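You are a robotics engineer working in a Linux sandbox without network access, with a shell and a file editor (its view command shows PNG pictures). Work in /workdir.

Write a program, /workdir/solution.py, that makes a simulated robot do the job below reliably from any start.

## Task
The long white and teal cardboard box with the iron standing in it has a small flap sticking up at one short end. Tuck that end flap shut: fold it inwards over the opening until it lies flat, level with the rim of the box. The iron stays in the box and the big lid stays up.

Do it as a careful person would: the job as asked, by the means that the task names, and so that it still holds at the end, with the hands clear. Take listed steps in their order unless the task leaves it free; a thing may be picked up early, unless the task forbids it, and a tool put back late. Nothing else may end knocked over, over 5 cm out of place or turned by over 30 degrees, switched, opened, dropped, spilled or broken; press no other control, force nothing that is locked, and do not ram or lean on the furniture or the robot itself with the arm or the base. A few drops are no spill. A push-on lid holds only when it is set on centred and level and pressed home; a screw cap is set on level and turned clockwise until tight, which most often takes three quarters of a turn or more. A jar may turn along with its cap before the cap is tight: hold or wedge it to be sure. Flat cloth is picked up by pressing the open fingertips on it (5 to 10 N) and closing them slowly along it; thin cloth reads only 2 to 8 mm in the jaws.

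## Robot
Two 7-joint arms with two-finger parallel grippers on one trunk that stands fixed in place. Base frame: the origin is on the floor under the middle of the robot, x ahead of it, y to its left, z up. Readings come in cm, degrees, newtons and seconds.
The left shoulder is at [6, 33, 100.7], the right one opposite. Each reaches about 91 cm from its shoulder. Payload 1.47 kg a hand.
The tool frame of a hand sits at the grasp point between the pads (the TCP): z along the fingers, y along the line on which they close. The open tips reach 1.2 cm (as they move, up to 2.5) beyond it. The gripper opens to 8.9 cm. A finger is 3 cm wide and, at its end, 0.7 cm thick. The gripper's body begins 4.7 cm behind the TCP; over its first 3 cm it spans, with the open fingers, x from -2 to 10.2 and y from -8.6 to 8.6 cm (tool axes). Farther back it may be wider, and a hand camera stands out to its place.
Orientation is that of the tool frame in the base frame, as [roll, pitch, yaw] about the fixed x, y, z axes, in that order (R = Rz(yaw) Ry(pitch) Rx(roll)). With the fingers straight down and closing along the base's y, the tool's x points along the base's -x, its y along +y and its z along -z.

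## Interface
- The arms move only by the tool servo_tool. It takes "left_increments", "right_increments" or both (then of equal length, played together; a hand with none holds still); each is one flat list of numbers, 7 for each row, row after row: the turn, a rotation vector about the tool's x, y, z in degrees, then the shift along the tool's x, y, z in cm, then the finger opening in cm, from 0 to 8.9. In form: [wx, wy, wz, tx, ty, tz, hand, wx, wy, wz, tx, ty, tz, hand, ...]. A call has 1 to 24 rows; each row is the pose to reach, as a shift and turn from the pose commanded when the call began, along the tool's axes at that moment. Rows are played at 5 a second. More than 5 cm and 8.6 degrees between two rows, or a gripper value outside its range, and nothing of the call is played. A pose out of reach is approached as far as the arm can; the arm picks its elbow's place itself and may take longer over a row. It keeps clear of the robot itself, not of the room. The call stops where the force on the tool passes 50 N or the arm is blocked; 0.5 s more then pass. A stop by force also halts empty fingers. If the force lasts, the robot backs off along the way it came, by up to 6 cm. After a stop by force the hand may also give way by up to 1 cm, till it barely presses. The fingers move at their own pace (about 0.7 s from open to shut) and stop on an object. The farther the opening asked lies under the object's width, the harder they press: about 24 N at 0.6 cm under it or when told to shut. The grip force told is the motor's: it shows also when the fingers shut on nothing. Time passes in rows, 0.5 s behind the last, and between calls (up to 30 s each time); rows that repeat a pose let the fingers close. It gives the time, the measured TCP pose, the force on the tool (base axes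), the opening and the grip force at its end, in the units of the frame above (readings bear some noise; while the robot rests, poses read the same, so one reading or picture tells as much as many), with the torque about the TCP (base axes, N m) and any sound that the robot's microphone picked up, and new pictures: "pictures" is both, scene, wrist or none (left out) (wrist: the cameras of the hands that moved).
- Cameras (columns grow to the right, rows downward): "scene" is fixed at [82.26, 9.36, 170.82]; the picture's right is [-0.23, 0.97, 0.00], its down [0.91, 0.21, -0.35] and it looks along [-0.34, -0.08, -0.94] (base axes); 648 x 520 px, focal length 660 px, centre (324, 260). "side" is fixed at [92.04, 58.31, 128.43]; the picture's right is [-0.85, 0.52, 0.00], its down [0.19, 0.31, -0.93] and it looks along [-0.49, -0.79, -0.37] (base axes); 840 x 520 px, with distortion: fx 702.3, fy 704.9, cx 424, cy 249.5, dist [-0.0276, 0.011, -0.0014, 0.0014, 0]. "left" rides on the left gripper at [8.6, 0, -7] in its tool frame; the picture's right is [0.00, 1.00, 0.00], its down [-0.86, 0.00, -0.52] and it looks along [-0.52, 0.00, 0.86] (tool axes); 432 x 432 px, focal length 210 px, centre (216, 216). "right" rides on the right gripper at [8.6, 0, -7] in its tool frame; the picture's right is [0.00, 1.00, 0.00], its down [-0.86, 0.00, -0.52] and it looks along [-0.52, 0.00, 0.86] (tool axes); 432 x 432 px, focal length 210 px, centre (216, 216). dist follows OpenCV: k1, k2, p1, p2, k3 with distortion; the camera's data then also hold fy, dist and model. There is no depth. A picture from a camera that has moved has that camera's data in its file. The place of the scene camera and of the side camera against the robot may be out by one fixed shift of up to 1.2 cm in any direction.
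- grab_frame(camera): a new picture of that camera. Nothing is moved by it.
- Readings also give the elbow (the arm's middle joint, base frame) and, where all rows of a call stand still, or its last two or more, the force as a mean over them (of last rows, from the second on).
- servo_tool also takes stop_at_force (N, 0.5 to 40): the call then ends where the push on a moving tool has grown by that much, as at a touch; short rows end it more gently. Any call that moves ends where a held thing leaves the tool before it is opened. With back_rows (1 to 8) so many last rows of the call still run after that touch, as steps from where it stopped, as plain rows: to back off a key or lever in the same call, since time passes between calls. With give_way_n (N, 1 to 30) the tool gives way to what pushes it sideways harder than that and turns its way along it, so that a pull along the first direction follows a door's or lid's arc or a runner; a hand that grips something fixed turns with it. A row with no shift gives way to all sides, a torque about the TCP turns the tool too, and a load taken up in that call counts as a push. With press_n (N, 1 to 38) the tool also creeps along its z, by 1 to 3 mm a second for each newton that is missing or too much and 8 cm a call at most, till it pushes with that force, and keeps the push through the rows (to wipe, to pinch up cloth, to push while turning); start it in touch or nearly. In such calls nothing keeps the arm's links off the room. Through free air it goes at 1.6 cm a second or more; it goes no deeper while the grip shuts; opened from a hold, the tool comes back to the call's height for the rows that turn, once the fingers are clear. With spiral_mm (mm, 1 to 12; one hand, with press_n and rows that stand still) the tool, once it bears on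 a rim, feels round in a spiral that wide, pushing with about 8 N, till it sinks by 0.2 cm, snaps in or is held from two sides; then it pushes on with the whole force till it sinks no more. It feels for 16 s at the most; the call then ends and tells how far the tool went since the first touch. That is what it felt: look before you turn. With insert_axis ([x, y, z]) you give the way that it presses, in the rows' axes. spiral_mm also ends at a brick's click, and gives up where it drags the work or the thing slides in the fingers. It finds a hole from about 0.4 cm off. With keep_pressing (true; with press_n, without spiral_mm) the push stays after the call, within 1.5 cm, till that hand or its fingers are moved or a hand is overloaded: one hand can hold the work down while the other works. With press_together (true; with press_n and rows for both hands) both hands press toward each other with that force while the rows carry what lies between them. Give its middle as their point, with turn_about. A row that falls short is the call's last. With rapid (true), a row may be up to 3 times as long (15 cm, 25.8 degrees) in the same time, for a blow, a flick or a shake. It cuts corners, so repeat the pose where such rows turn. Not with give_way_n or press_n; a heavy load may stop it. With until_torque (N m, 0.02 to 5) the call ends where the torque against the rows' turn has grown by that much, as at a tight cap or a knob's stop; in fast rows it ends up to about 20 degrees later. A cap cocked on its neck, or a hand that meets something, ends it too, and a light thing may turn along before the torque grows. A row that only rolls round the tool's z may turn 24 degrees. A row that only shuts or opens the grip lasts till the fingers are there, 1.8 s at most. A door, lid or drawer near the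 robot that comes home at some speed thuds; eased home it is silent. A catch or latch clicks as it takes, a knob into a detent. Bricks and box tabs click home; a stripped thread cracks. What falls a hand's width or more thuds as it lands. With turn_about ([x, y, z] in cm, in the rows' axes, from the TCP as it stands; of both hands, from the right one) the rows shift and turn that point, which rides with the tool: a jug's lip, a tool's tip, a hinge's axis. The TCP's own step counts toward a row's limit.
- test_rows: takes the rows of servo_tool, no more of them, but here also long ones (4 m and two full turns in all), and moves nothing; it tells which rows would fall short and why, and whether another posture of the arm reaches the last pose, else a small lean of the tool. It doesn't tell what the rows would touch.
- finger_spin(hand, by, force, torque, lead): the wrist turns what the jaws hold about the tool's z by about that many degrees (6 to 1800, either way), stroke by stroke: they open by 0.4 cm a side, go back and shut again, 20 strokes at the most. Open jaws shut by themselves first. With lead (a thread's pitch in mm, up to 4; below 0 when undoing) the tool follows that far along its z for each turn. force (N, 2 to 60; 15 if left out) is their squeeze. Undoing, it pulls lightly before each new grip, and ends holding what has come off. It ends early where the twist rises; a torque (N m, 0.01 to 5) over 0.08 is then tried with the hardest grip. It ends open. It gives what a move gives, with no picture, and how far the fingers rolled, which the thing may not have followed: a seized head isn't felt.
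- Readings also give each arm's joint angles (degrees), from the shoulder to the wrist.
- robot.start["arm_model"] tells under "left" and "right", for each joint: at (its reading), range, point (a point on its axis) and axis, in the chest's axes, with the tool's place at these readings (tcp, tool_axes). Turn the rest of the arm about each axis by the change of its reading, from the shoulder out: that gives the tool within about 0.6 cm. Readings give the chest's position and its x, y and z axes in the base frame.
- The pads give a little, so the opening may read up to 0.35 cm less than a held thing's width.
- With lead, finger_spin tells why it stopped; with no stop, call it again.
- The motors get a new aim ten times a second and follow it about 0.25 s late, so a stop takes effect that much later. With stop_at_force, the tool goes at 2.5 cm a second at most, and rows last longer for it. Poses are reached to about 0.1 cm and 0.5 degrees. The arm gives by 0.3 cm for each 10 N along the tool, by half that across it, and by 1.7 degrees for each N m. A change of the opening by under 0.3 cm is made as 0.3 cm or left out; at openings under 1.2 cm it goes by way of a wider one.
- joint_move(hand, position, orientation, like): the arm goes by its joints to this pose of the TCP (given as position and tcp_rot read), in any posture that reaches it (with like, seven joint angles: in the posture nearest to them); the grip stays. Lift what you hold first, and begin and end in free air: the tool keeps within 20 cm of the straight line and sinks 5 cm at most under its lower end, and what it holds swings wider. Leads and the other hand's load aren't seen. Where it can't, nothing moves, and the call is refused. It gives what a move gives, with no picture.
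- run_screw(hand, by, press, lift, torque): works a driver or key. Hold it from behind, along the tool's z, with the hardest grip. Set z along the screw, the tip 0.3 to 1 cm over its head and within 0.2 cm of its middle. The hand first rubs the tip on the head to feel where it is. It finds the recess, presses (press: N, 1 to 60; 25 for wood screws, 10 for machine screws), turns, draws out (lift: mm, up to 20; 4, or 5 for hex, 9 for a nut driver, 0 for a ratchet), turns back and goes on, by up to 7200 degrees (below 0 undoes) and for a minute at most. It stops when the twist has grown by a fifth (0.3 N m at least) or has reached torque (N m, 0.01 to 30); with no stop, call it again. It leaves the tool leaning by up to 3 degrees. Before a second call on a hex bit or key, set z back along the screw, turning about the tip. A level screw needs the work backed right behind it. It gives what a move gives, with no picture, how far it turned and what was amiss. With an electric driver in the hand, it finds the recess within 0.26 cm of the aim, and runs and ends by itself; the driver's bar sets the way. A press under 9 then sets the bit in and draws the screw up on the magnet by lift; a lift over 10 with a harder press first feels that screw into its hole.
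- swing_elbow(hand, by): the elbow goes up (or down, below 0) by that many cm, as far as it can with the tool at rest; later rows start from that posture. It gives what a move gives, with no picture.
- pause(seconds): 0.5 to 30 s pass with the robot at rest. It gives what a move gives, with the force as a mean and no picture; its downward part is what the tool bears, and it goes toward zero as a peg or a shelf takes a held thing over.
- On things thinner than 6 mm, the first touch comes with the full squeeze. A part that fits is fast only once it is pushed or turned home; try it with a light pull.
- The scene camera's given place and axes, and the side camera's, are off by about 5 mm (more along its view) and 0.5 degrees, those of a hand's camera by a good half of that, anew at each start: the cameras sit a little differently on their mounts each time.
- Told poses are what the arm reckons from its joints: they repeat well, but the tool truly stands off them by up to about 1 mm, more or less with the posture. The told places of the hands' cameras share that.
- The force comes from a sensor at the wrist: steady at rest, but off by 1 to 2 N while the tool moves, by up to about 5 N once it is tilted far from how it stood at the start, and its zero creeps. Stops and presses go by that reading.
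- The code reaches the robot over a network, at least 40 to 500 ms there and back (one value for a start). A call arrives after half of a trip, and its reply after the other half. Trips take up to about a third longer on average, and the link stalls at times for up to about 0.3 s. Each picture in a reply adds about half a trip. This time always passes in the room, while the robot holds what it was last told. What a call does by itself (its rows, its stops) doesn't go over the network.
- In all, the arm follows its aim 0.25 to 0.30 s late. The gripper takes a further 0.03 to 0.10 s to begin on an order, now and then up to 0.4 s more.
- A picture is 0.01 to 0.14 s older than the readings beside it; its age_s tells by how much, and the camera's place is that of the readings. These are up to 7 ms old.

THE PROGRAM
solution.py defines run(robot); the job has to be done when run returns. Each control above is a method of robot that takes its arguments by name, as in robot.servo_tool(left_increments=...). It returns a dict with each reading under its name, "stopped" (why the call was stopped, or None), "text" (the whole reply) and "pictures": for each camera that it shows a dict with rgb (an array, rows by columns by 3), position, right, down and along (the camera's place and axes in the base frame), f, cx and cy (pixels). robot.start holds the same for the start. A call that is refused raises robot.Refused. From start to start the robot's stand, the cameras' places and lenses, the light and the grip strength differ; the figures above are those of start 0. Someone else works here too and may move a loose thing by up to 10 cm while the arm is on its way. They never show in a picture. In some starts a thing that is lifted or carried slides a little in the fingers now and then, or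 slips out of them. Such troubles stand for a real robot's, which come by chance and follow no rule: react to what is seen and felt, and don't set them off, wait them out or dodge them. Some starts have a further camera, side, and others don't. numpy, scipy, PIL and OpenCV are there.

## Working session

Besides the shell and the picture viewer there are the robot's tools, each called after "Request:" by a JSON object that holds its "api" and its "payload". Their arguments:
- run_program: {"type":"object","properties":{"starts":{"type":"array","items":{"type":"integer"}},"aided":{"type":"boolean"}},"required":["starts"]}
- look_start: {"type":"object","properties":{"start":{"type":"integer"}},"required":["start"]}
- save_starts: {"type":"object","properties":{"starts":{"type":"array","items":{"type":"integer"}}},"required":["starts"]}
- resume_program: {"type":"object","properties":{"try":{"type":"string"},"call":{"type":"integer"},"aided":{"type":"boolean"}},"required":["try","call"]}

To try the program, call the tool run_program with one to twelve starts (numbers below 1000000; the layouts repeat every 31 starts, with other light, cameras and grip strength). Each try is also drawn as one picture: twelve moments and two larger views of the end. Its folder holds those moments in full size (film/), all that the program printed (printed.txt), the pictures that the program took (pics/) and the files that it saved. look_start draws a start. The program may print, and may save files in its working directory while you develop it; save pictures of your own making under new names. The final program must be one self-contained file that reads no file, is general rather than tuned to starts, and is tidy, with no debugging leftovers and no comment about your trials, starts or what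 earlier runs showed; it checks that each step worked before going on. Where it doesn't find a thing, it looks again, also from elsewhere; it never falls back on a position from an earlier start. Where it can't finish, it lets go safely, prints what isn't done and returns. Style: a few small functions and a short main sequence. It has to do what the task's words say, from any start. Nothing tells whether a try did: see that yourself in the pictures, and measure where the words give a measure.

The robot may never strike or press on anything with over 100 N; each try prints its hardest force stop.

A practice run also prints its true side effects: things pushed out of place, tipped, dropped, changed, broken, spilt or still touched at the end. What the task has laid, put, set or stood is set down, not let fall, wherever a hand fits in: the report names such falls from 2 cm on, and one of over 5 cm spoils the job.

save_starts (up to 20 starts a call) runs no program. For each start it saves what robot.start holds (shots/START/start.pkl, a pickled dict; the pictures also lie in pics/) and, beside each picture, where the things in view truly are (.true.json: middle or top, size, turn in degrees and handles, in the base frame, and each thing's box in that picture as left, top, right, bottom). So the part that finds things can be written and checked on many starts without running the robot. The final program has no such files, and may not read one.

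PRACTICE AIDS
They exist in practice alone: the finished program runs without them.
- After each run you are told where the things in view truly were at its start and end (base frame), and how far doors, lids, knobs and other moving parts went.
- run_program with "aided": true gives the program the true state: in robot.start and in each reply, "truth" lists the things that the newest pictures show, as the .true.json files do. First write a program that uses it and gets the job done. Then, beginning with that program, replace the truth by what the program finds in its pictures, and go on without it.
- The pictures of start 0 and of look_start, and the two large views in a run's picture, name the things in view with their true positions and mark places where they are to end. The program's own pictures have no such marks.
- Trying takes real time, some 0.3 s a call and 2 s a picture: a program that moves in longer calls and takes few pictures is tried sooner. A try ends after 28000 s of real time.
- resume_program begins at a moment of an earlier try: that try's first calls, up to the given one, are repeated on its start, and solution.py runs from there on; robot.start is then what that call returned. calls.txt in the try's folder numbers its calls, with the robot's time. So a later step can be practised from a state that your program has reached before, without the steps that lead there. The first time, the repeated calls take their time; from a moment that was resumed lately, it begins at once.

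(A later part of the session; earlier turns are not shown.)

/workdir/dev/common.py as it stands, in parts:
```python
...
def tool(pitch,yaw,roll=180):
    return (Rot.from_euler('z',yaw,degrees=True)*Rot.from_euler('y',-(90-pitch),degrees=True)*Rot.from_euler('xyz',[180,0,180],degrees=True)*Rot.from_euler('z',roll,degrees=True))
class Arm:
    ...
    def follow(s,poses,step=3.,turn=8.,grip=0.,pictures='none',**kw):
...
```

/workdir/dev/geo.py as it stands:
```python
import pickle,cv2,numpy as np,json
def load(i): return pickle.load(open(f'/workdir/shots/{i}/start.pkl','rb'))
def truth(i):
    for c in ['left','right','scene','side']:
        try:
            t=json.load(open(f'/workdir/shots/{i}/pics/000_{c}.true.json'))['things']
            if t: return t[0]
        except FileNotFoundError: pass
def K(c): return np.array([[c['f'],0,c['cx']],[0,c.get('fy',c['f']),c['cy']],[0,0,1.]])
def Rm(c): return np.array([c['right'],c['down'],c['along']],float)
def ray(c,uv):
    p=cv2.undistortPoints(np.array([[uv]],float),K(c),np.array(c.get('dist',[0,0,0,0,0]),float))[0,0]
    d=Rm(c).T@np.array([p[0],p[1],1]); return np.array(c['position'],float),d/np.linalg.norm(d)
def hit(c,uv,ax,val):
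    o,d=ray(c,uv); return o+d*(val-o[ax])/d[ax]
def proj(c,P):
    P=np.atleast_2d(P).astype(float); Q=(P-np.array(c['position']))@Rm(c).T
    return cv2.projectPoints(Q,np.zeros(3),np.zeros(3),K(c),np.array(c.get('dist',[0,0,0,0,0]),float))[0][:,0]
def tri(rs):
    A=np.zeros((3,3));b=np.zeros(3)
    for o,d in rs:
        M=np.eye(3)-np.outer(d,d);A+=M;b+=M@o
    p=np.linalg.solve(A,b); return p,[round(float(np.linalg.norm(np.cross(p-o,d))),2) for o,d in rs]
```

View /workdir/runs/005_start2/film.png

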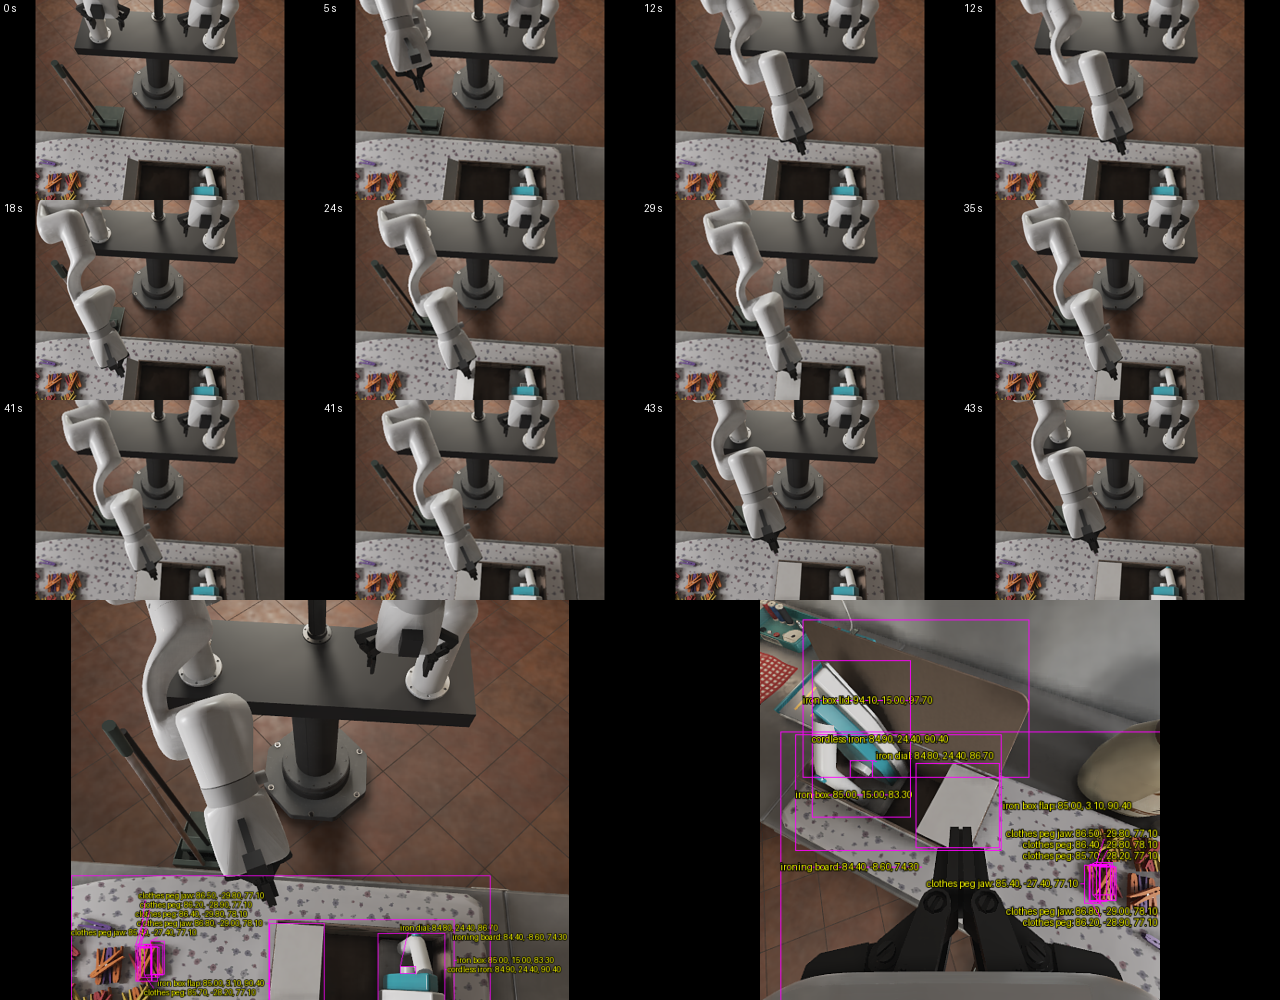

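```bash
cd /workdir/dev; python3 -c "
from geo import *
sh=pickle.load(open('../runs/005_start2/views.pkl','rb'))
ims=[]
for n,p,t,pos,R in sh:
    im=p['right']['rgb'].copy(); cv2.putText(im,n,(5,25),0,1,(255,255,0),2); ims.append(im)
    print(n,p['right']['position'],R.T@(p['right']['position']-pos), R.T@p['right']['along'])
for t in sh[-1][2]: print(t)
ims=[ims[i] for i in [0,1,2,3,4,5,6,7,8,11,12,13]]
m=np.vstack([np.hstack(ims[r*4:r*4+4]) for r in range(3)])
cv2.imwrite('m.png',m[...,::-1])
"
```

```text
A [ 62.1  -11.75 131.15] [ 8.62950404 -0.12891353 -7.04718676] [-5.16429353e-01 -8.25529335e-05  8.56315243e-01]
B [ 66.21   5.06 131.16] [ 8.63266924 -0.10583781 -7.01255446] [-5.17066311e-01  1.29155474e-04  8.55873836e-01]
C [ 76.06   6.9  121.52] [ 8.66565785 -0.12437051 -7.0338756 ] [-0.51747263 -0.00109577  0.85574153]
D [ 76.13 -13.11 121.36] [ 8.61843954 -0.09205076 -7.02804571] [-5.17358391e-01 -1.72916966e-04  8.55720659e-01]
E [ 82.26  -6.73 107.56] [ 8.62938638 -0.13442848 -7.00050139] [-5.16561568e-01  1.72132662e-04  8.56262026e-01]
f110 [ 82.31  -3.91 109.66] [ 8.64358297 -0.11841796 -7.03045877] [-5.17051654e-01 -8.15600098e-04  8.55990755e-01]
f80 [ 82.39  -0.6  109.86] [ 8.64581305 -0.11023938 -7.02594221] [-5.16779440e-01 -3.33622001e-04  8.56135187e-01]
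f50 [ 82.26   2.63 108.51] [ 8.64464013 -0.10732883 -7.02939382] [-5.16663593e-01 -7.23320442e-04  8.56193855e-01]
f25 [ 82.35   4.24 106.23] [ 8.65343902 -0.11102553 -7.01895764] [-5.16167283e-01 -6.47499492e-04  8.56473010e-01]
f15 [ 82.41   4.59 105.1 ] [ 8.6663137  -0.14480116 -7.01671145] [-5.17266180e-01 -6.35969716e-04  8.55867475e-01]
up [ 82.37   4.6  109.16] [ 8.6382591  -0.11698477 -6.99080784] [-5.16958833e-01  3.40869264e-04  8.56059401e-01]
down [ 82.3    4.66 104.34] [ 8.6537456  -0.13865784 -7.03252167] [-5.16847668e-01 -6.07618863e-04  8.56085101e-01]
up2 [ 82.52   4.72 107.98] [ 8.65842957 -0.11040877 -7.01421466] [-5.16537905e-01 -6.06071174e-04  8.56232542e-01]
end [ 76.04  -1.12 121.43] [ 8.61654224 -0.14488083 -7.01603231] [-0.51722106 -0.00119583  0.85583887]
{'name': 'iron box flap', 'centre': [85.0, 3.1, 90.4], 'moves': 'turns', 'axis': [1.0, 0.0, 0.0], 'pivot': [85.0, -1.4, 90.3], 'now': -0.0, 'shut_open': [0.0, 150.0]}
{'name': 'iron box lid', 'centre': [94.1, 15.0, 97.7], 'moves': 'turns', 'axis': [0.0, 1.0, 0.0], 'pivot': [92.7, 15.0, 90.3], 'now': 100.1, 'shut_open': [0.0, 110.0]}
{'name': 'iron box', 'centre': [85.0, 15.0, 83.3], 'size': [33.0, 15.0, 13.5], 'yaw': -90.0, 'tilt': 0, 'foot_top_z': [76.6, 90.1]}
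{'name': 'iron dial', 'centre': [84.8, 24.4, 86.7], 'handles': [[84.8, 24.4, 86.7]], 'moves': 'turns', 'axis': [1.0, 0.0, 0.0], 'pivot': [85.4, 24.4, 86.7], 'now': 180.0, 'shut_open': [0.0, 180.0]}
{'name': 'ironing board', 'centre': [84.4, -8.6, 74.3], 'size': [103.2, 35.5, 4.6], 'yaw': -90.0, 'tilt': 0, 'foot_top_z': [72.0, 76.6]}
{'name': 'cordless iron', 'centre': [84.9, 24.4, 90.4], 'size': [26.9, 11.0, 13.1], 'yaw': 19.0, 'tilt': 90, 'foot_top_z': [77.0, 103.9]}
{'name': 'clothes peg jaw', 'centre': [85.4, -27.4, 77.1], 'moves': 'turns', 'axis': [0.0, 0.0, 1.0], 'pivot': [85.5, -27.9, 77.1], 'now': -0.0, 'shut_open': [0.0, 18.0]}
{'name': 'clothes peg', 'centre': [85.7, -28.2, 77.1], 'size': [7.2, 0.8, 1.0], 'yaw': 35.0, 'tilt': 0, 'foot_top_z': [76.6, 77.6]}
{'name': 'clothes peg jaw', 'centre': [86.8, -29.0, 78.1], 'moves': 'turns', 'axis': [0.0, 0.0, 1.0], 'pivot': [86.5, -29.3, 78.1], 'now': -0.0, 'shut_open': [0.0, 18.0]}
{'name': 'clothes peg', 'centre': [86.4, -29.8, 78.1], 'size': [7.2, 0.8, 1.0], 'yaw': -13.0, 'tilt': 0, 'foot_top_z': [77.6, 78.6]}
{'name': 'clothes peg', 'centre': [86.2, -28.9, 77.1], 'size': [7.2, 0.8, 1.0], 'yaw': -145.0, 'tilt': 0, 'foot_top_z': [76.6, 77.6]}
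{'name': 'clothes peg jaw', 'centre': [86.5, -29.8, 77.1], 'moves': 'turns', 'axis': [0.0, 0.0, 1.0], 'pivot': [86.5, -29.3, 77.1], 'now': -0.0, 'shut_open': [0.0, 18.0]}
```

View /workdir/dev/m.png

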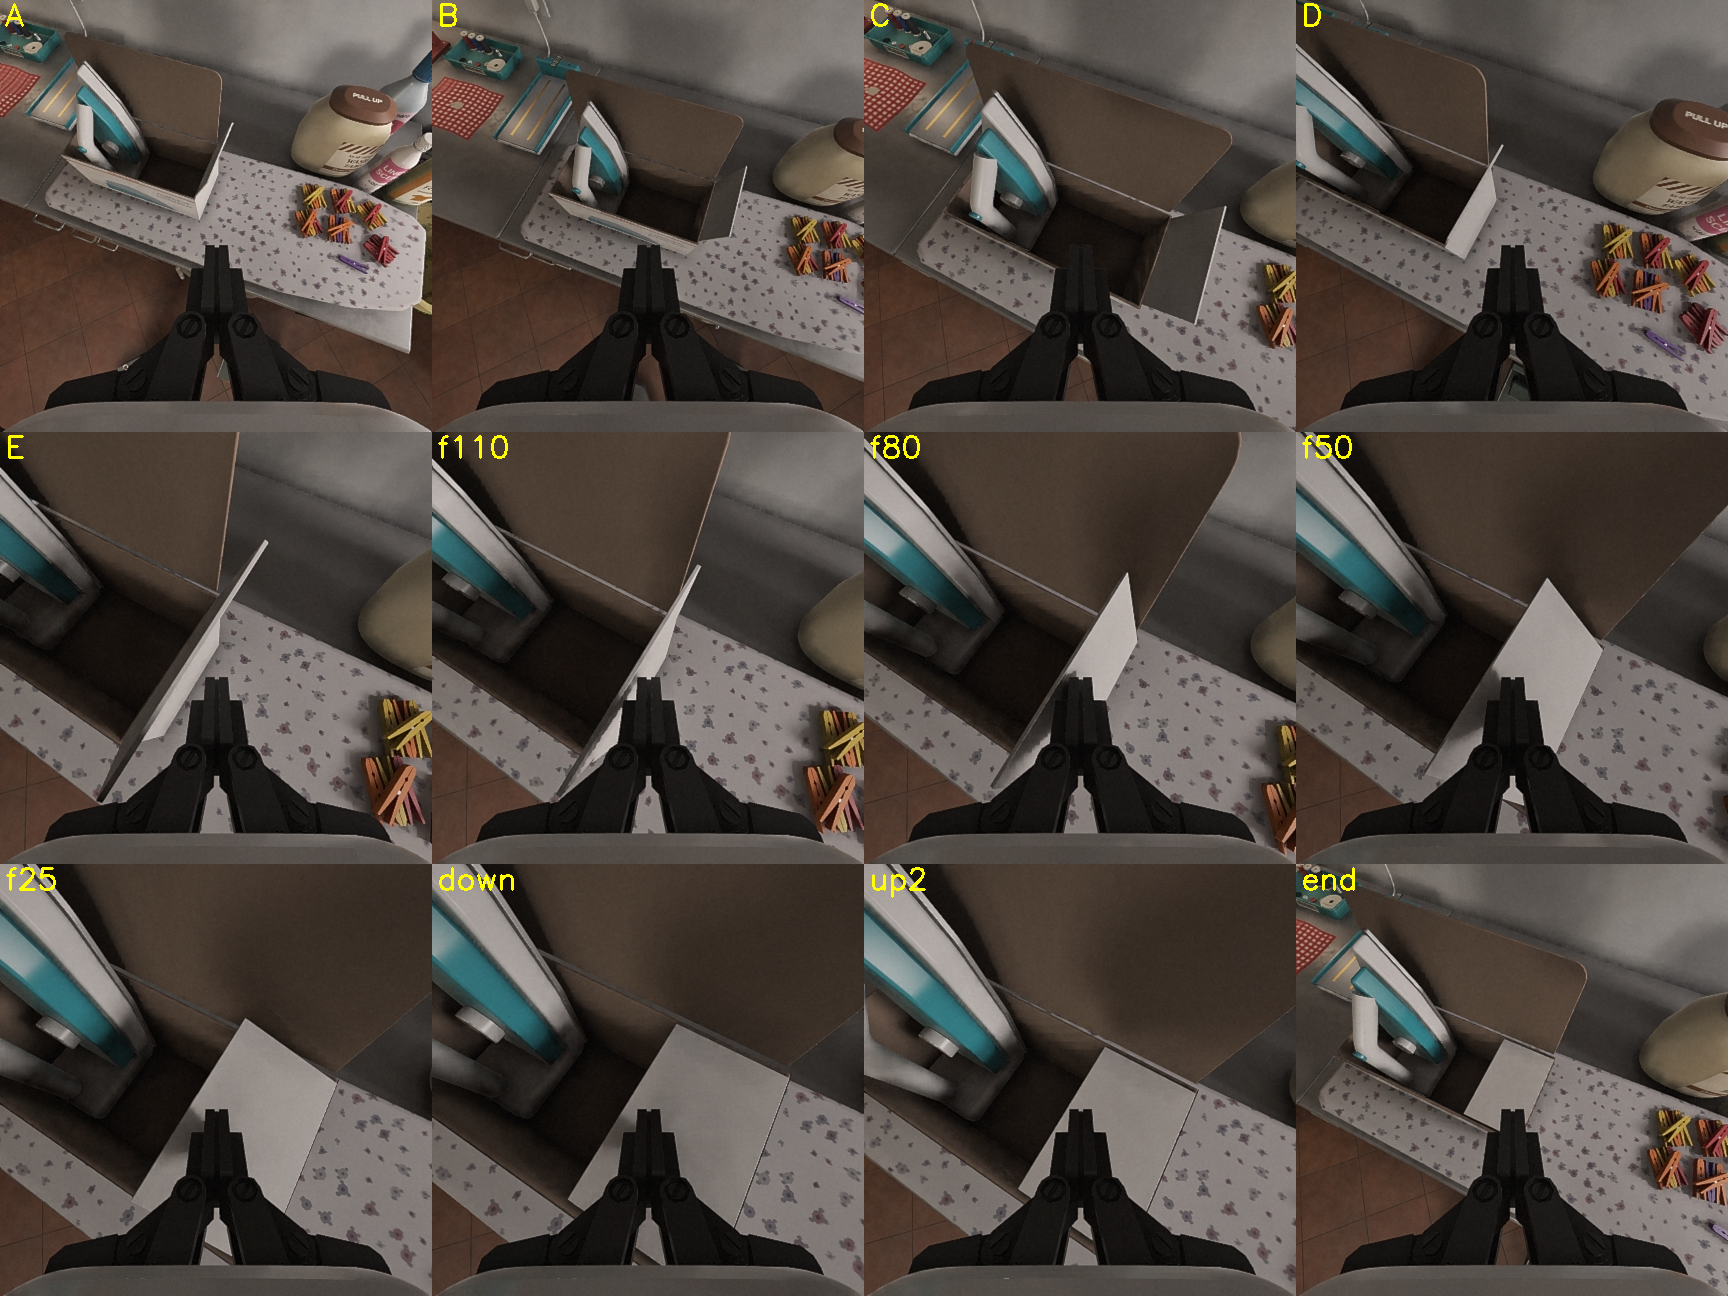

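```bash
cd /workdir; cat dev/common.py > solution.py; cat >> solution.py <<'E'
def run(robot):
    t=[t for t in robot.start['truth'] if 'pivot' in t][0]
    H=np.array(t['pivot']); a=Arm(robot); shots=[]
    rng=np.random.default_rng(int(robot.start['left_position'][0]*100+robot.start['right_position'][2]*1000))
    def snap(name):
        r=a.last; shots.append((name,r['pictures'],r.get('truth'),a.p,a.R.as_matrix()))
    a.follow([(np.array([a.p[0]+3,-13,122.]),tool(85,0,0)),(np.array([54,-12,122.]),tool(60,10,90)),(np.array([60,-12,122.]),tool(40,15))],pictures='wrist');snap('S1')
    a.follow([(np.array([62,6,122.]),tool(40,15))],pictures='wrist');snap('S2')
    def pair(n):
        a.follow([(H+[-17,10,20]+rng.normal(0,1.5,3),tool(40,20+rng.normal(0,5)))],pictures='wrist');snap(n+'1')
        a.follow([(H+[-17,-5,20]+rng.normal(0,1.5,3),tool(40,20+rng.normal(0,5)))],pictures='wrist');snap(n+'2')
    pair('I')
    R=tool(45,30); tip=R.apply([-1.0,0,2.0])
    def at(th,r=6.5): return (H+[-2,r*np.cos(np.radians(th)),r*np.sin(np.radians(th))]-tip,R)
    def test(poses):
        rows=[]
        for q,Q in poses: rows+=[*(a.R.inv()*Q).as_rotvec(degrees=True),*a.R.inv().apply(q-a.p),0]
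        r=robot.test_rows(right_increments=[float(x) for x in rows]); print('TEST',r)
    test([at(140,13),at(90),at(0)])
    test([at(140,13),at(90),(at(0)[0]+[12,0,0],R)])
    a.follow([(at(140,13)[0]+[0,0,8],R),at(140,13)],pictures='wrist');snap('E')
    stop=rng.choice([14,17,20,25,40,70])
    a.follow([at(x) for x in np.linspace(140,stop,16)],pictures='wrist',stop_at_force=12);snap('f')
    a.follow([(a.p+[0,0,12],R)])
    pair('M')
    a.follow([(at(stop+20,13)[0]+[0,0,4],R),at(stop+20,13),at(stop+20)])
    a.follow([at(x) for x in np.linspace(stop+20,15,6)],stop_at_force=12)
    r=a.follow([(a.p+[0,0,-2],R)],step=.1,pictures='wrist',stop_at_force=2.5);snap('down')
    print(r['text'])
    a.follow([(a.p+[0,0,12],R)])
    pair('Z')
    pickle.dump((H,shots),open('views.pkl','wb'))
E
python3 -c "
import sys; sys.path.insert(0,'dev')
from geo import *
from scipy.spatial.transform import Rotation as Rot
for i in range(31):
    s=load(i); c=s['pictures']['right']; R=Rot.from_euler('xyz',s['right_tcp_rot'],degrees=True)
    print(i,R.inv().apply(c['position']-np.array(s['right_position'])).round(1),R.inv().apply(c['along']).round(2),c['f'],c['rgb'].shape,c.get('dist'),c.get('model'), s['right_joint angles'][-1])
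"
```

```text
0 [ 8.5 -0.  -7. ] [-0.52 -0.    0.86] 210.2 (432, 432, 3) None None -140.1
1 [ 8.6  0.1 -7. ] [-0.52  0.    0.86] 210.2 (432, 432, 3) None None -139.5
2 [ 8.7  0.1 -7. ] [-0.52  0.    0.86] 210.2 (432, 432, 3) None None -140.1
3 [ 8.6 -0.1 -7. ] [-0.52  0.    0.85] 210.2 (432, 432, 3) None None -139.1
4 [ 8.7 -0.1 -7. ] [-0.52  0.    0.86] 210.2 (432, 432, 3) None None -138.2
5 [ 8.6 -0.1 -7. ] [-0.52 -0.    0.85] 210.2 (432, 432, 3) None None -140.7
6 [ 8.7 -0.1 -7.1] [-0.52  0.    0.86] 210.2 (432, 432, 3) None None -139.7
7 [ 8.7  0.1 -7. ] [-0.52 -0.    0.86] 210.2 (432, 432, 3) None None -140.3
8 [ 8.7  0.1 -7. ] [-0.52  0.    0.86] 210.2 (432, 432, 3) None None -135.9
9 [ 8.6  0.1 -7. ] [-0.52 -0.    0.86] 210.2 (432, 432, 3) None None -135.8
10 [ 8.7 -0.1 -7. ] [-0.52 -0.    0.86] 210.2 (432, 432, 3) None None -138.1
11 [ 8.7  0.1 -7. ] [-0.52 -0.    0.86] 210.2 (432, 432, 3) None None -139.6
12 [ 8.7  0.1 -7. ] [-0.52 -0.    0.86] 210.2 (432, 432, 3) None None -135.8
13 [ 8.5 -0.  -7. ] [-0.52 -0.    0.86] 210.2 (432, 432, 3) None None -136.0
14 [ 8.6 -0.1 -7. ] [-0.52 -0.    0.86] 210.2 (432, 432, 3) None None -136.5
15 [ 8.6 -0.1 -7. ] [-0.52  0.    0.86] 210.2 (432, 432, 3) None None -137.8
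16 [ 8.5  0.  -7. ] [-0.52 -0.    0.86] 210.2 (432, 432, 3) None None -137.5
17 [ 8.8  0.  -7. ] [-0.52 -0.    0.86] 210.2 (432, 432, 3) None None -139.1
18 [ 8.7  0.1 -7. ] [-0.52  0.    0.86] 210.2 (432, 432, 3) None None -140.9
19 [ 8.6  0.1 -7. ] [-0.52 -0.    0.86] 210.2 (432, 432, 3) None None -137.6
20 [ 8.7 -0.  -7. ] [-0.52 -0.    0.86] 210.2 (432, 432, 3) None None -138.1
21 [ 8.6 -0.1 -7. ] [-0.52 -0.    0.86] 210.2 (432, 432, 3) None None -136.8
22 [ 8.6 -0.1 -7. ] [-0.52  0.    0.86] 210.2 (432, 432, 3) None None -139.6
23 [ 8.6  0.1 -7. ] [-0.52  0.    0.86] 210.2 (432, 432, 3) None None -139.7
24 [ 8.5 -0.  -7. ] [-0.52  0.    0.86] 210.2 (432, 432, 3) None None -140.9
25 [ 8.5 -0.1 -7. ] [-0.52 -0.    0.86] 210.2 (432, 432, 3) None None -139.3
26 [ 8.5  0.  -7. ] [-0.52 -0.    0.86] 210.2 (432, 432, 3) None None -139.8
27 [ 8.6 -0.1 -7. ] [-0.52 -0.    0.86] 210.2 (432, 432, 3) None None -139.3
28 [ 8.7  0.1 -7. ] [-0.52  0.    0.86] 210.2 (432, 432, 3) None None -136.7
29 [ 8.6 -0.1 -7. ] [-0.52  0.    0.86] 210.2 (432, 432, 3) None None -140.9
30 [ 8.5  0.  -7.1] [-0.52 -0.    0.86] 210.2 (432, 432, 3) None None -136.2
```

Request:
{"api": "run_program", "payload": {"starts": [0,1,3,9,11,22,40,53,65,77,88,99], "aided": true}}

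```text
start 0: the program ran to its end; ended at 44 s after 18 calls; force stops 0; side effects: none; picture: runs/006_start0/film.png
truly, at the start (base frame, cm): iron box flap middle [80.0, -3.0, 94.5], turned to 110.0 degrees (shut 0.0, open 150.0)
truly, at the end (base frame, cm): iron box flap middle [80.0, 3.1, 90.4], turned to -0.0 degrees (shut 0.0, open 150.0); iron box lid middle [89.1, 15.0, 97.7], turned to 100.0 degrees (shut 0.0, open 110.0); iron box middle [80.0, 15.0, 83.3], turned -90.0 degrees; ironing board middle [79.4, -8.6, 74.3], turned -90.0 degrees; iron dial middle [79.8, 24.4, 86.7], turned to 180.0 degrees (shut 0.0, open 180.0); cordless iron middle [79.9, 24.4, 90.4], turned 19.0 degrees; clothes peg jaw middle [80.4, -27.4, 77.1], turned to -0.0 degrees (shut 0.0, open 18.0)
truly, parts that move: iron box flap turns from 0 (shut) to 150 (open) degrees: 110 at the start, -0 to 110 on the way, -0 at the end; iron box lid turns from 0 (shut) to 110 (open) degrees: 100 at the start, 100 to 100 on the way, 100 at the end; iron dial turns from 0 (shut) to 180 (open) degrees: 180 at the start, 180 to 180 on the way, 180 at the end; clothes peg jaw turns from 0 (shut) to 18 (open) degrees: -0 at the start, -0 to -0 on the way, -0 at the end; clothes peg jaw turns from 0 (shut) to 18 (open) degrees: -0 at the start, -0 to -0 on the way, -0 at the end; clothes peg jaw turns from 0 (shut) to 18 (open) degrees: -0 at the start, -0 to -0 on the way, -0 at the end; clothes peg jaw turns from 0 (shut) to 18 (open) degrees: -0 at the start, -0 to -0 on the way, -0 at the end; clothes peg jaw turns from 0 (shut) to 18 (open) degrees: -0 at the start, -0 to -0 on the way, -0 at the end
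 -26.4, 17.5, 43.5] el [13.19, -22.9, 127.81] stop None [5.7, 100.0, 180.0, None, None, None]
t 29.5 p [ 61.53  -5.52 111.3 ] err [-0.1   0.06 -0.09] F [0.1, 0.3, 0.7] q [63.3, -2.2, -36.8, 117.2, -30.3, 17.0, 34.9] el [10.2, -31.6, 130.09] stop None [5.7, 100.0, None, None, 180.0, None, -0.0]
t 32.8 p [77.32  3.61 96.08] err [-0.07 -0.03  0.02] F [-0.3, 0.4, 0.3] q [33.4, 43.4, -7.9, 76.3, 21.2, 16.2, -18.5] el [26.4, -20.5, 118.41] stop None 
t 34.6 p [77.54  4.48 94.06] err [ 0.15 -0.04 -0.04] F [0.2, 0.2, 0.5] q [34.4, 46.3, -8.6, 74.7, 20.8, 15.1, -16.8] el [26.9, -19.7, 117.21] stop None 
t 37.7 p [77.5   4.5  93.23] err [-0.04  0.02  1.17] F [0.5, 0.3, 1.6] q [34.1, 46.9, -8.1, 75.1, 21.0, 14.0, -17.1] el [27.11, -19.6, 116.91] stop stopped in row 13 (right hand): the force on the tool changed by as much as was asked; the commanded pose now lies on the row's line, as far along as the tool got [-0.0, None, 100.0, 180.0, None, None, -0.0, None, -0.0, -0.0, None, 0.0, None, None, -0.0, -0.0]
clock: 37.7
left_position: [36.03, 15.26, 111.53]
left_tcp_rot: [-180.0, 0.0, 179.9]
left_contact_force: [-0.1, -0.2, -0.4]
left_wrist_torque: [0.06, -0.03, 0.01]
left_width: 8.88
left_grip_force: 0.1
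left_joint angles: [49.2, -25.1, -13.9, 115.9, -5.9, 88.5, -143.4]
left_elbow: [1.91, 39.71, 129.39]
right_position: [77.5, 4.5, 93.23]
right_tcp_rot: [179.9, -44.9, 29.8]
right_contact_force: [0.5, 0.3, 1.6]
right_wrist_torque: [-0.01, 0.04, -0.04]
right_width: 0.0
right_grip_force: 17.9
right_joint angles: [34.1, 46.9, -8.1, 75.1, 21.0, 14.0, -17.1]
right_elbow: [27.11, -19.6, 116.91]
right joints allow a turn about the tool's z of: [210.0, -200.0]
chest position: [0.0, -0.0, 100.69]
chest axes: [[1.0, 0.0, 0.0], [0.0, 1.0, 0.0], [0.0, 0.0, 1.0]]
heard: thud
stopped in row 13 (right hand): the force on the tool changed by as much as was asked; the commanded pose now lies on the row's line, as far along as the tool got
t 39.3 p [ 77.48   4.41 105.19] err [-0.02 -0.09 -0.04] F [0.3, 0.4, 0.6] q [35.0, 40.7, -11.8, 66.1, 16.9, 29.6, -12.3] el [25.52, -20.7, 119.61] stop None 
t 41.9 p [ 63.59   7.52 112.76] err [-0.06  0.08 -0.09] F [0.4, 0.2, 0.6] q [82.0, 23.6, -51.4, 90.9, -13.6, 30.4, 42.3] el [12.1, -18.99, 126.21] stop None [-0.0, 100.0, 180.0, None, None, None]
t 43.4 p [ 63.07  -3.9  111.26] err [-0.11  0.26 -0.06] F [-0.3, 0.7, 0.2] q [73.9, 2.7, -47.5, 114.7, -11.1, 13.7, 15.6] el [11.11, -29.29, 129.79] stop None [-0.0, 100.0, None, None, 180.0, None, -0.0]

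start 1: the program ran to its end; ended at 43 s after 18 calls; force stops 0; side effects: none; picture: runs/006_start1/film.png
truly, at the start (base frame, cm): iron box flap middle [85.0, -8.0, 94.5], turned to 110.0 degrees (shut 0.0, open 150.0)
truly, at the end (base frame, cm): iron box flap middle [85.0, -1.9, 90.4], turned to -0.0 degrees (shut 0.0, open 150.0); iron box lid middle [94.1, 10.0, 97.7], turned to 100.0 degrees (shut 0.0, open 110.0); ironing board middle [84.4, -13.6, 74.3], turned -90.0 degrees; iron box middle [85.0, 10.0, 83.3], turned -90.0 degrees; clothes peg jaw middle [85.4, -32.4, 77.1], turned to -0.0 degrees (shut 0.0, open 18.0); iron dial middle [84.8, 19.4, 86.7], turned to 180.0 degrees (shut 0.0, open 180.0); clothes peg middle [85.7, -33.2, 77.1], turned 35.0 degrees; clothes peg jaw middle [86.8, -34.0, 78.1], turned to -0.0 degrees (shut 0.0, open 18.0); clothes peg middle [86.4, -34.8, 78.1], turned -13.0 degrees; clothes peg middle [86.2, -33.9, 77.1], turned -145.0 degrees; cordless iron middle [84.8, 19.4, 90.4], turned 19.0 degrees; clothes peg jaw middle [86.5, -34.8, 77.1], turned to -0.0 degrees (shut 0.0, open 18.0)
truly, parts that move: iron box flap turns from 0 (shut) to 150 (open) degrees: 110 at the start, -0 to 110 on the way, -0 at the end; iron box lid turns from 0 (shut) to 110 (open) degrees: 100 at the start, 100 to 100 on the way, 100 at the end; iron dial turns from 0 (shut) to 180 (open) degrees: 180 at the start, 180 to 180 on the way, 180 at the end; clothes peg jaw turns from 0 (shut) to 18 (open) degrees: -0 at the start, -0 to -0 on the way, -0 at the end; clothes peg jaw turns from 0 (shut) to 18 (open) degrees: -0 at the start, -0 to -0 on the way, -0 at the end; clothes peg jaw turns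 from 0 (shut) to 18 (open) degrees: -0 at the start, -0 to -0 on the way, -0 at the end; clothes peg jaw turns from 0 (shut) to 18 (open) degrees: -0 at the start, -0 to -0 on the way, -0 at the end; clothes peg jaw turns from 0 (shut) to 18 (open) degrees: -0 at the start, -0 to -0 on the way, -0 at the end
None [7.4, 100.0, 180.0, None, None, None]
t 29.2 p [ 68.45  -9.32 109.96] err [ 0.01 -0.06  0.01] F [-0.8, -0.6, -0.4] q [33.0, 7.7, -12.5, 110.2, 0.9, 12.2, 1.2] el [14.21, -29.02, 128.99] stop None [7.4, 100.0, None, None, 180.0, None, -0.0, None, -0.0, None, None]
t 32.5 p [82.36 -1.5  96.33] err [-0.03  0.06 -0.  ] F [0.1, 0.0, 0.1] q [21.4, 49.0, 1.1, 65.6, 13.9, 21.1, -19.1] el [29.8, -23.6, 115.89] stop None 
t 34.4 p [82.36 -0.47 94.1 ] err [-0.03  0.01 -0.  ] F [-0.2, -0.3, 0.1] q [22.2, 51.5, 1.0, 65.1, 13.7, 19.1, -18.5] el [30.2, -23.0, 114.81] stop None 
t 37.4 p [82.33 -0.46 93.27] err [-0.03  0.01  1.17] F [-0.3, -0.3, 1.0] q [22.1, 52.1, 1.3, 65.4, 13.7, 18.2, -18.7] el [30.41, -23.01, 114.6] stop stopped in row 12 (right hand): the force on the tool changed by as much as was asked; the commanded pose now lies on the row's line, as far along as the tool got [-0.0, None, 100.0, 180.0, None, None, -0.0, -0.0, -0.0, 0.0, None, None, -0.0, None, None, -0.0]
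clock: 37.4
left_position: [37.98, 9.59, 114.39]
left_tcp_rot: [180.0, 0.0, -180.0]
left_contact_force: [0.1, -0.2, -0.2]
left_wrist_torque: [0.03, 0.01, 0.0]
left_width: 8.88
left_grip_force: 0.1
left_joint angles: [46.2, -14.2, -8.3, 102.5, -2.0, 91.6, -141.9]
left_elbow: [5.1, 35.11, 130.4]
right_position: [82.33, -0.46, 93.27]
right_tcp_rot: [180.0, -45.0, 29.9]
right_contact_force: [-0.3, -0.3, 1.0]
right_wrist_torque: [0.01, -0.06, 0.03]
right_width: 0.0
right_grip_force: 18.0
right_joint angles: [22.1, 52.1, 1.3, 65.4, 13.7, 18.2, -18.7]
right_elbow: [30.41, -23.01, 114.6]
right joints allow a turn about the tool's z of: [210.0, -190.0]
chest position: [-0.0, 0.01, 100.71]
chest axes: [[1.0, 0.0, 0.0], [0.0, 1.0, 0.0], [0.0, 0.0, 1.0]]
heard: thud
stopped in row 12 (right hand): the force on the tool changed by as much as was asked; the commanded pose now lies on the row's line, as far along as the tool got
t 39.1 p [ 82.43  -0.5  105.23] err [ 0.1  -0.04 -0.04] F [-0.1, 0.2, 0.2] q [22.4, 48.1, -0.8, 52.6, 11.1, 35.3, -14.7] el [29.39, -23.38, 116.4] stop None 
t 41.1 p [ 66.99   5.   110.41] err [-0.05  0.03  0.06] F [-0.2, 0.3, 0.4] q [51.5, 18.4, -21.4, 95.8, -9.5, 17.9, 20.3] el [16.1, -23.29, 127.01] stop None [-0.0, 100.0, 180.0, None, None, None]
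t 43.2 p [ 66.98 -12.31 110.16] err [-0.   -0.02  0.02] F [-0.2, -0.2, 0.3] q [31.8, 3.2, -12.6, 114.8, 17.4, 12.6, -19.2] el [12.3, -30.41, 129.7] stop None [-0.0, 100.0, None, None, -0.0, 180.0, None, -0.0, None, None, -0.0, None]

start 3: the program ran to its end; ended at 48 s after 18 calls; force stops 0; side effects: none; picture: runs/006_start3/film.png
truly, at the start (base frame, cm): iron box flap middle [80.0, -3.0, 94.5], turned to 110.0 degrees (shut 0.0, open 150.0)
truly, at the end (base frame, cm): iron box flap middle [80.0, 3.1, 90.4], turned to -0.0 degrees (shut 0.0, open 150.0); iron box lid middle [89.1, 15.0, 97.7], turned to 100.0 degrees (shut 0.0, open 110.0); iron box middle [80.0, 15.0, 83.3], turned -90.0 degrees; ironing board middle [79.4, -8.6, 74.3], turned -90.0 degrees; iron dial middle [79.8, 24.4, 86.7], turned to 180.0 degrees (shut 0.0, open 180.0); cordless iron middle [79.9, 24.4, 90.4], turned 19.0 degrees; clothes peg jaw middle [80.4, -27.4, 77.1], turned to -0.0 degrees (shut 0.0, open 18.0); clothes peg middle [80.7, -28.2, 77.1], turned 35.0 degrees; clothes peg jaw middle [81.8, -29.0, 78.1], turned to -0.0 degrees (shut 0.0, open 18.0); clothes peg middle [81.4, -29.8, 78.1], turned -13.0 degrees; clothes peg middle [81.2, -28.9, 77.1], turned -145.0 degrees; clothes peg jaw middle [81.5, -29.8, 77.1], turned to -0.0 degrees (shut 0.0, open 18.0)
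truly, parts that move: iron box flap turns from 0 (shut) to 150 (open) degrees: 110 at the start, -0 to 110 on the way, -0 at the end; iron box lid turns from 0 (shut) to 110 (open) degrees: 100 at the start, 100 to 100 on the way, 100 at the end; iron dial turns from 0 (shut) to 180 (open) degrees: 180 at the start, 180 to 180 on the way, 180 at the end; clothes peg jaw turns from 0 (shut) to 18 (open) degrees: -0 at the start, -0 to -0 on the way, -0 at the end; clothes peg jaw turns from 0 (shut) to 18 (open) degrees: -0 at the start, -0 to -0 on the way, -0 at the end; clothes peg jaw turns from 0 (shut) to 18 (open) degrees: -0 at the start, -0 to -0 on the way, -0 at the end; clothes peg jaw turns from 0 (shut) to 18 (open) degrees: -0 at the start, -0 to -0 on the way, -0 at the end; clothes peg jaw turns from 0 (shut) to 18 (open) degrees: -0 at the start, -0 to -0 on the way, -0 at the end
20.0, 126.11] stop None [61.0, 100.0, 180.0, None, None, None]
t 30.8 p [ 63.21  -4.2  111.24] err [ 0.02 -0.01 -0.  ] F [-1.6, -0.2, -1.5] q [72.6, 2.7, -46.5, 114.7, -10.5, 13.7, 14.7] el [11.09, -29.38, 129.79] stop None [61.0, 100.0, None, None, 180.0, None, -0.0]
t 34.0 p [77.27 -1.67 98.84] err [-0.12  0.08 -0.08] F [-1.2, 0.0, -1.7] q [38.8, 38.3, -19.6, 80.9, 40.2, 21.2, -34.4] el [24.3, -20.6, 120.58] stop None 
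t 38.5 p [77.51  4.55 94.12] err [0.12 0.03 0.02] F [-1.2, 0.0, -1.6] q [41.9, 48.0, -19.5, 73.1, 38.2, 18.4, -27.4] el [25.8, -17.5, 116.6] stop None 
t 41.8 p [77.5   4.57 93.26] err [-0.01  0.02  1.14] F [-1.1, 0.1, -0.5] q [41.6, 48.6, -18.7, 73.3, 38.5, 17.4, -27.9] el [26.02, -17.5, 116.29] stop stopped in row 12 (right hand): the force on the tool changed by as much as was asked; the commanded pose now lies on the row's line, as far along as the tool got [-0.0, None, 100.0, 180.0, None, None, -0.0, None, -0.0, -0.0, None, 0.0, None, None, -0.0, -0.0]
clock: 41.8
left_position: [36.15, 14.98, 117.54]
left_tcp_rot: [-179.9, 0.0, -179.9]
left_contact_force: [-0.2, 0.2, 0.1]
left_wrist_torque: [-0.03, -0.02, 0.0]
left_width: 8.88
left_grip_force: 0.0
left_joint angles: [67.7, -23.9, -26.2, 102.7, -10.4, 98.8, -138.0]
left_elbow: [5.31, 40.9, 129.4]
right_position: [77.5, 4.57, 93.26]
right_tcp_rot: [-179.7, -44.9, 29.9]
right_contact_force: [-1.1, 0.1, -0.5]
right_wrist_torque: [0.07, -0.27, -0.09]
right_width: 0.0
right_grip_force: 21.9
right_joint angles: [41.6, 48.6, -18.7, 73.3, 38.5, 17.4, -27.9]
right_elbow: [26.02, -17.5, 116.29]
right joints allow a turn about the tool's z of: [210.0, -200.0]
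chest position: [-0.02, 0.01, 100.7]
chest axes: [[1.0, 0.0, 0.0], [0.0, 1.0, 0.0], [0.0, 0.0, 1.0]]
stopped in row 12 (right hand): the force on the tool changed by as much as was asked; the commanded pose now lies on the row's line, as far along as the tool got
t 43.7 p [ 77.38   4.55 105.19] err [-0.12 -0.02 -0.07] F [-1.2, 0.0, -2.0] q [43.6, 42.5, -25.3, 65.8, 30.8, 31.3, -19.1] el [24.39, -18.6, 119.1] stop None 
t 45.7 p [ 63.33  10.17 110.87] err [ 0.09 -0.1  -0.02] F [-1.3, -0.1, -1.9] q [80.3, 24.2, -48.8, 95.1, 14.0, 19.5, 6.3] el [12.38, -18.7, 126.0] stop None [-0.0, 100.0, 180.0, None, None, None]
t 47.8 p [ 65.2   -3.92 109.73] err [-0.08  0.16  0.02] F [-1.1, 0.1, -2.1] q [77.1, 10.0, -52.1, 112.1, 9.6, 12.0, -0.6] el [11.9, -25.88, 128.99] stop None [-0.0, 100.0, None, None, 180.0, None, -0.0, None, -0.0, None, None, -0.0]

start 9: the program ran to its end; ended at 47 s after 18 calls; force stops 0; side effects: none; picture: runs/006_start9/film.png
truly, at the start (base frame, cm): iron box flap middle [80.0, -3.0, 94.5], turned to 110.0 degrees (shut 0.0, open 150.0)
truly, at the end (base frame, cm): iron box flap middle [80.0, 3.1, 90.4], turned to -0.0 degrees (shut 0.0, open 150.0); iron box lid middle [89.1, 15.0, 97.7], turned to 100.0 degrees (shut 0.0, open 110.0); iron box middle [80.0, 15.0, 83.3], turned -90.0 degrees; ironing board middle [79.4, -8.6, 74.3], turned -90.0 degrees; iron dial middle [79.8, 24.4, 86.7], turned to 180.0 degrees (shut 0.0, open 180.0); cordless iron middle [79.9, 24.4, 90.4], turned 19.0 degrees; clothes peg jaw middle [80.4, -27.4, 77.1], turned to -0.0 degrees (shut 0.0, open 18.0); clothes peg middle [80.7, -28.2, 77.1], turned 35.0 degrees; clothes peg jaw middle [81.8, -29.0, 78.1], turned to -0.0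 degrees (shut 0.0, open 18.0); clothes peg middle [81.4, -29.8, 78.1], turned -13.0 degrees; clothes peg middle [81.2, -28.9, 77.1], turned -145.0 degrees
truly, parts that move: iron box flap turns from 0 (shut) to 150 (open) degrees: 110 at the start, -0 to 110 on the way, -0 at the end; iron box lid turns from 0 (shut) to 110 (open) degrees: 100 at the start, 100 to 100 on the way, 100 at the end; iron dial turns from 0 (shut) to 180 (open) degrees: 180 at the start, 180 to 180 on the way, 180 at the end; clothes peg jaw turns from 0 (shut) to 18 (open) degrees: -0 at the start, -0 to -0 on the way, -0 at the end; clothes peg jaw turns from 0 (shut) to 18 (open) degrees: -0 at the start, -0 to -0 on the way, -0 at the end; clothes peg jaw turns from 0 (shut) to 18 (open) degrees: -0 at the start, -0 to -0 on the way, -0 at the end; clothes peg jaw turns from 0 (shut) to 18 (open) degrees: -0 at the start, -0 to -0 on the way, -0 at the end; clothes peg jaw turns from 0 (shut) to 18 (open) degrees: -0 at the start, -0 to -0 on the way, -0 at the end
31, -18.9, 126.11] stop None [8.1, 100.0, 180.0, None, None, None]
t 31.9 p [ 62.9   -6.52 112.57] err [-0.05 -0.   -0.02] F [-0.4, 0.8, -0.3] q [74.3, -1.6, -49.2, 115.8, -12.5, 15.8, 13.2] el [10.51, -31.6, 130.09] stop None [8.1, 100.0, None, None, 180.0, -0.0, None]
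t 35.5 p [77.37  3.43 96.37] err [-0.02 -0.01  0.04] F [-0.3, 0.1, 0.0] q [41.8, 45.0, -20.1, 74.6, 37.2, 19.9, -27.1] el [25.19, -18.2, 117.9] stop None 
t 37.5 p [77.38  4.55 94.11] err [-0.01  0.03  0.01] F [-0.3, 0.2, 0.1] q [41.4, 47.6, -18.5, 73.5, 37.7, 18.0, -27.7] el [25.9, -17.69, 116.82] stop None 
t 40.8 p [77.42  4.58 93.26] err [0.04 0.03 1.15] F [-0.4, 0.2, 0.7] q [41.5, 48.4, -18.3, 73.8, 37.8, 16.5, -27.6] el [25.99, -17.48, 116.4] stop stopped in row 13 (right hand): the force on the tool changed by as much as was asked; the commanded pose now lies on the row's line, as far along as the tool got [-0.0, None, 100.0, 180.0, None, None, -0.0, None, -0.0, -0.0, None, 0.0, None, None, -0.0, -0.0]
clock: 40.8
left_position: [37.22, 12.36, 114.19]
left_tcp_rot: [180.0, 0.0, 180.0]
left_contact_force: [-0.1, -0.1, -0.3]
left_wrist_torque: [0.0, -0.01, 0.01]
left_width: 8.87
left_grip_force: 0.1
left_joint angles: [48.8, -18.7, -12.0, 106.6, -3.8, 91.8, -142.7]
left_elbow: [3.81, 37.1, 130.1]
right_position: [77.42, 4.58, 93.26]
right_tcp_rot: [179.9, -45.2, 30.1]
right_contact_force: [-0.4, 0.2, 0.7]
right_wrist_torque: [-0.01, -0.1, -0.04]
right_width: 0.0
right_grip_force: 22.1
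right_joint angles: [41.5, 48.4, -18.3, 73.8, 37.8, 16.5, -27.6]
right_elbow: [25.99, -17.48, 116.4]
right joints allow a turn about the tool's z of: [210.0, -200.0]
chest position: [0.0, -0.02, 100.71]
chest axes: [[1.0, 0.0, 0.0], [0.0, 1.0, 0.0], [0.0, 0.0, 1.0]]
heard: thud
stopped in row 13 (right hand): the force on the tool changed by as much as was asked; the commanded pose now lies on the row's line, as far along as the tool got
t 42.6 p [ 77.36   4.57 105.27] err [-0.06 -0.01  0.01] F [-0.2, 0.3, 0.0] q [43.2, 42.3, -24.6, 65.8, 30.4, 31.2, -18.7] el [24.5, -18.69, 119.11] stop None 
t 44.7 p [ 62.82   6.69 110.49] err [0.01 0.02 0.01] F [-0.3, 0.7, -0.1] q [91.2, 24.6, -62.0, 100.0, 7.4, 20.8, 19.6] el [10.3, -18.51, 126.3] stop None [-0.0, 100.0, 180.0, None, None, None]
t 46.6 p [ 64.44  -4.11 109.93] err [ 0.06 -0.06 -0.01] F [-0.4, 0.0, -0.1] q [96.0, 14.7, -72.3, 112.6, 0.5, 14.1, 17.7] el [10.0, -23.6, 128.61] stop None [-0.0, 100.0, None, None, 180.0, None, -0.0, None, -0.0, None, None]

start 11: the program ran to its end; ended at 48 s after 18 calls; force stops 0; side effects: none; picture: runs/006_start11/film.png
truly, at the start (base frame, cm): iron box flap middle [85.0, -3.0, 94.5], turned to 110.0 degrees (shut 0.0, open 150.0)
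truly, at the end (base frame, cm): iron box flap middle [85.0, 3.1, 90.4], turned to -0.0 degrees (shut 0.0, open 150.0); iron box lid middle [94.1, 15.0, 97.7], turned to 100.0 degrees (shut 0.0, open 110.0); ironing board middle [84.4, -8.6, 74.3], turned -90.0 degrees; iron box middle [85.0, 15.0, 83.3], turned -90.0 degrees; iron dial middle [84.8, 24.4, 86.7], turned to 180.0 degrees (shut 0.0, open 180.0); clothes peg jaw middle [85.4, -27.4, 77.1], turned to -0.0 degrees (shut 0.0, open 18.0); cordless iron middle [84.9, 24.4, 90.4], turned 19.0 degrees; clothes peg middle [85.7, -28.2, 77.1], turned 35.0 degrees; clothes peg jaw middle [86.8, -29.0, 78.1], turned to -0.0 degrees (shut 0.0, open 18.0); clothes peg middle [86.4, -29.8, 78.1], turned -13.0 degrees; clothes peg middle [86.2, -28.9, 77.1], turned -145.0 degrees; clothes peg jaw middle [86.5, -29.8, 77.1], turned to -0.0 degrees (shut 0.0, open 18.0)
truly, parts that move: iron box flap turns from 0 (shut) to 150 (open) degrees: 110 at the start, -0 to 110 on the way, -0 at the end; iron box lid turns from 0 (shut) to 110 (open) degrees: 100 at the start, 100 to 100 on the way, 100 at the end; iron dial turns from 0 (shut) to 180 (open) degrees: 180 at the start, 180 to 180 on the way, 180 at the end; clothes peg jaw turns from 0 (shut) to 18 (open) degrees: -0 at the start, -0 to -0 on the way, -0 at the end; clothes peg jaw turns from 0 (shut) to 18 (open) degrees: -0 at the start, -0 to -0 on the way, -0 at the end; clothes peg jaw turns from 0 (shut) to 18 (open) degrees: -0 at the start, -0 to -0 on the way, -0 at the end; clothes peg jaw turns from 0 (shut) to 18 (open) degrees: -0 at the start, -0 to -0 on the way, -0 at the end; clothes peg jaw turns from 0 (shut) to 18 (open) degrees: -0 at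 the start, -0 to -0 on the way, -0 at the end
, 100.0, 180.0, None, None, None]
t 30.2 p [ 68.31  -7.23 108.95] err [-0.01  0.01 -0.02] F [-0.3, 0.4, 0.4] q [56.7, 11.6, -36.0, 108.0, -16.3, 14.1, 28.2] el [14.09, -26.31, 128.51] stop None [16.5, 100.0, None, None, -0.0, None, -0.0, 180.0, None, None, -0.0, None, -0.0, None]
t 32.8 p [ 81.7    6.78 105.78] err [-0.69  3.94  8.76] F [-0.7, 0.2, 0.4] q [28.9, 63.7, -6.0, 24.7, 8.2, 46.3, -3.8] el [31.29, -19.68, 109.02] stop None 
t 38.6 p [82.32  4.62 94.03] err [-0.07  0.1  -0.07] F [-0.4, 0.0, 0.4] q [26.9, 58.0, -1.7, 53.9, 9.9, 23.4, -11.0] el [30.71, -20.58, 111.8] stop None 
t 41.7 p [82.36  4.58 93.2 ] err [ 0.04 -0.04  1.17] F [-0.3, 0.1, 1.5] q [26.8, 58.6, -1.5, 54.1, 9.9, 22.5, -11.2] el [30.8, -20.63, 111.5] stop stopped in row 12 (right hand): the force on the tool changed by as much as was asked; the commanded pose now lies on the row's line, as far along as the tool got [-0.0, None, 100.0, 180.0, None, None, -0.0, None, -0.0, None, 0.0, None, -0.0, -0.0, None, -0.0]
clock: 41.7
left_position: [36.42, 14.36, 111.82]
left_tcp_rot: [-180.0, 0.0, -180.0]
left_contact_force: [0.4, 0.0, 0.2]
left_wrist_torque: [0.02, 0.06, 0.0]
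left_width: 8.88
left_grip_force: 0.1
left_joint angles: [55.0, -24.0, -17.7, 114.1, -7.2, 88.8, -141.2]
left_elbow: [3.11, 39.9, 129.49]
right_position: [82.36, 4.58, 93.2]
right_tcp_rot: [-180.0, -45.0, 30.2]
right_contact_force: [-0.3, 0.1, 1.5]
right_wrist_torque: [-0.06, 0.01, -0.02]
right_width: 0.0
right_grip_force: 17.8
right_joint angles: [26.8, 58.6, -1.5, 54.1, 9.9, 22.5, -11.2]
right_elbow: [30.8, -20.63, 111.5]
right joints allow a turn about the tool's z of: [200.0, -190.0]
chest position: [-0.0, 0.0, 100.7]
chest axes: [[1.0, 0.0, 0.0], [0.0, 1.0, 0.0], [0.0, 0.0, 1.0]]
stopped in row 12 (right hand): the force on the tool changed by as much as was asked; the commanded pose now lies on the row's line, as far along as the tool got
t 43.4 p [ 82.34   4.51 105.24] err [-0.02 -0.07  0.04] F [-0.4, 0.0, 0.4] q [26.7, 58.1, -3.2, 35.4, 7.7, 42.0, -7.1] el [30.8, -20.81, 111.7] stop None 
t 45.2 p [ 66.64   8.78 108.35] err [ 0.13 -0.24 -0.21] F [0.1, -0.5, 0.1] q [62.2, 25.3, -31.2, 90.6, -13.6, 20.7, 34.1] el [16.11, -19.57, 125.29] stop None [-0.0, 100.0, 180.0, None, None, None]
t 47.9 p [ 70.04  -6.26 111.1 ] err [-0.06  0.31  0.2 ] F [-0.7, 0.2, 0.3] q [46.0, 13.1, -24.7, 102.2, -4.5, 16.1, 12.7] el [15.4, -26.37, 128.11] stop None [-0.0, 100.0, None, None, 180.0, -0.0, None, None, -0.0, None, None, -0.0]

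start 22: the program ran to its end; ended at 54 s after 18 calls; force stops 0; side effects: none; picture: runs/006_start22/film.png
truly, at the start (base frame, cm): iron box flap middle [85.0, -8.0, 94.5], turned to 110.0 degrees (shut 0.0, open 150.0)
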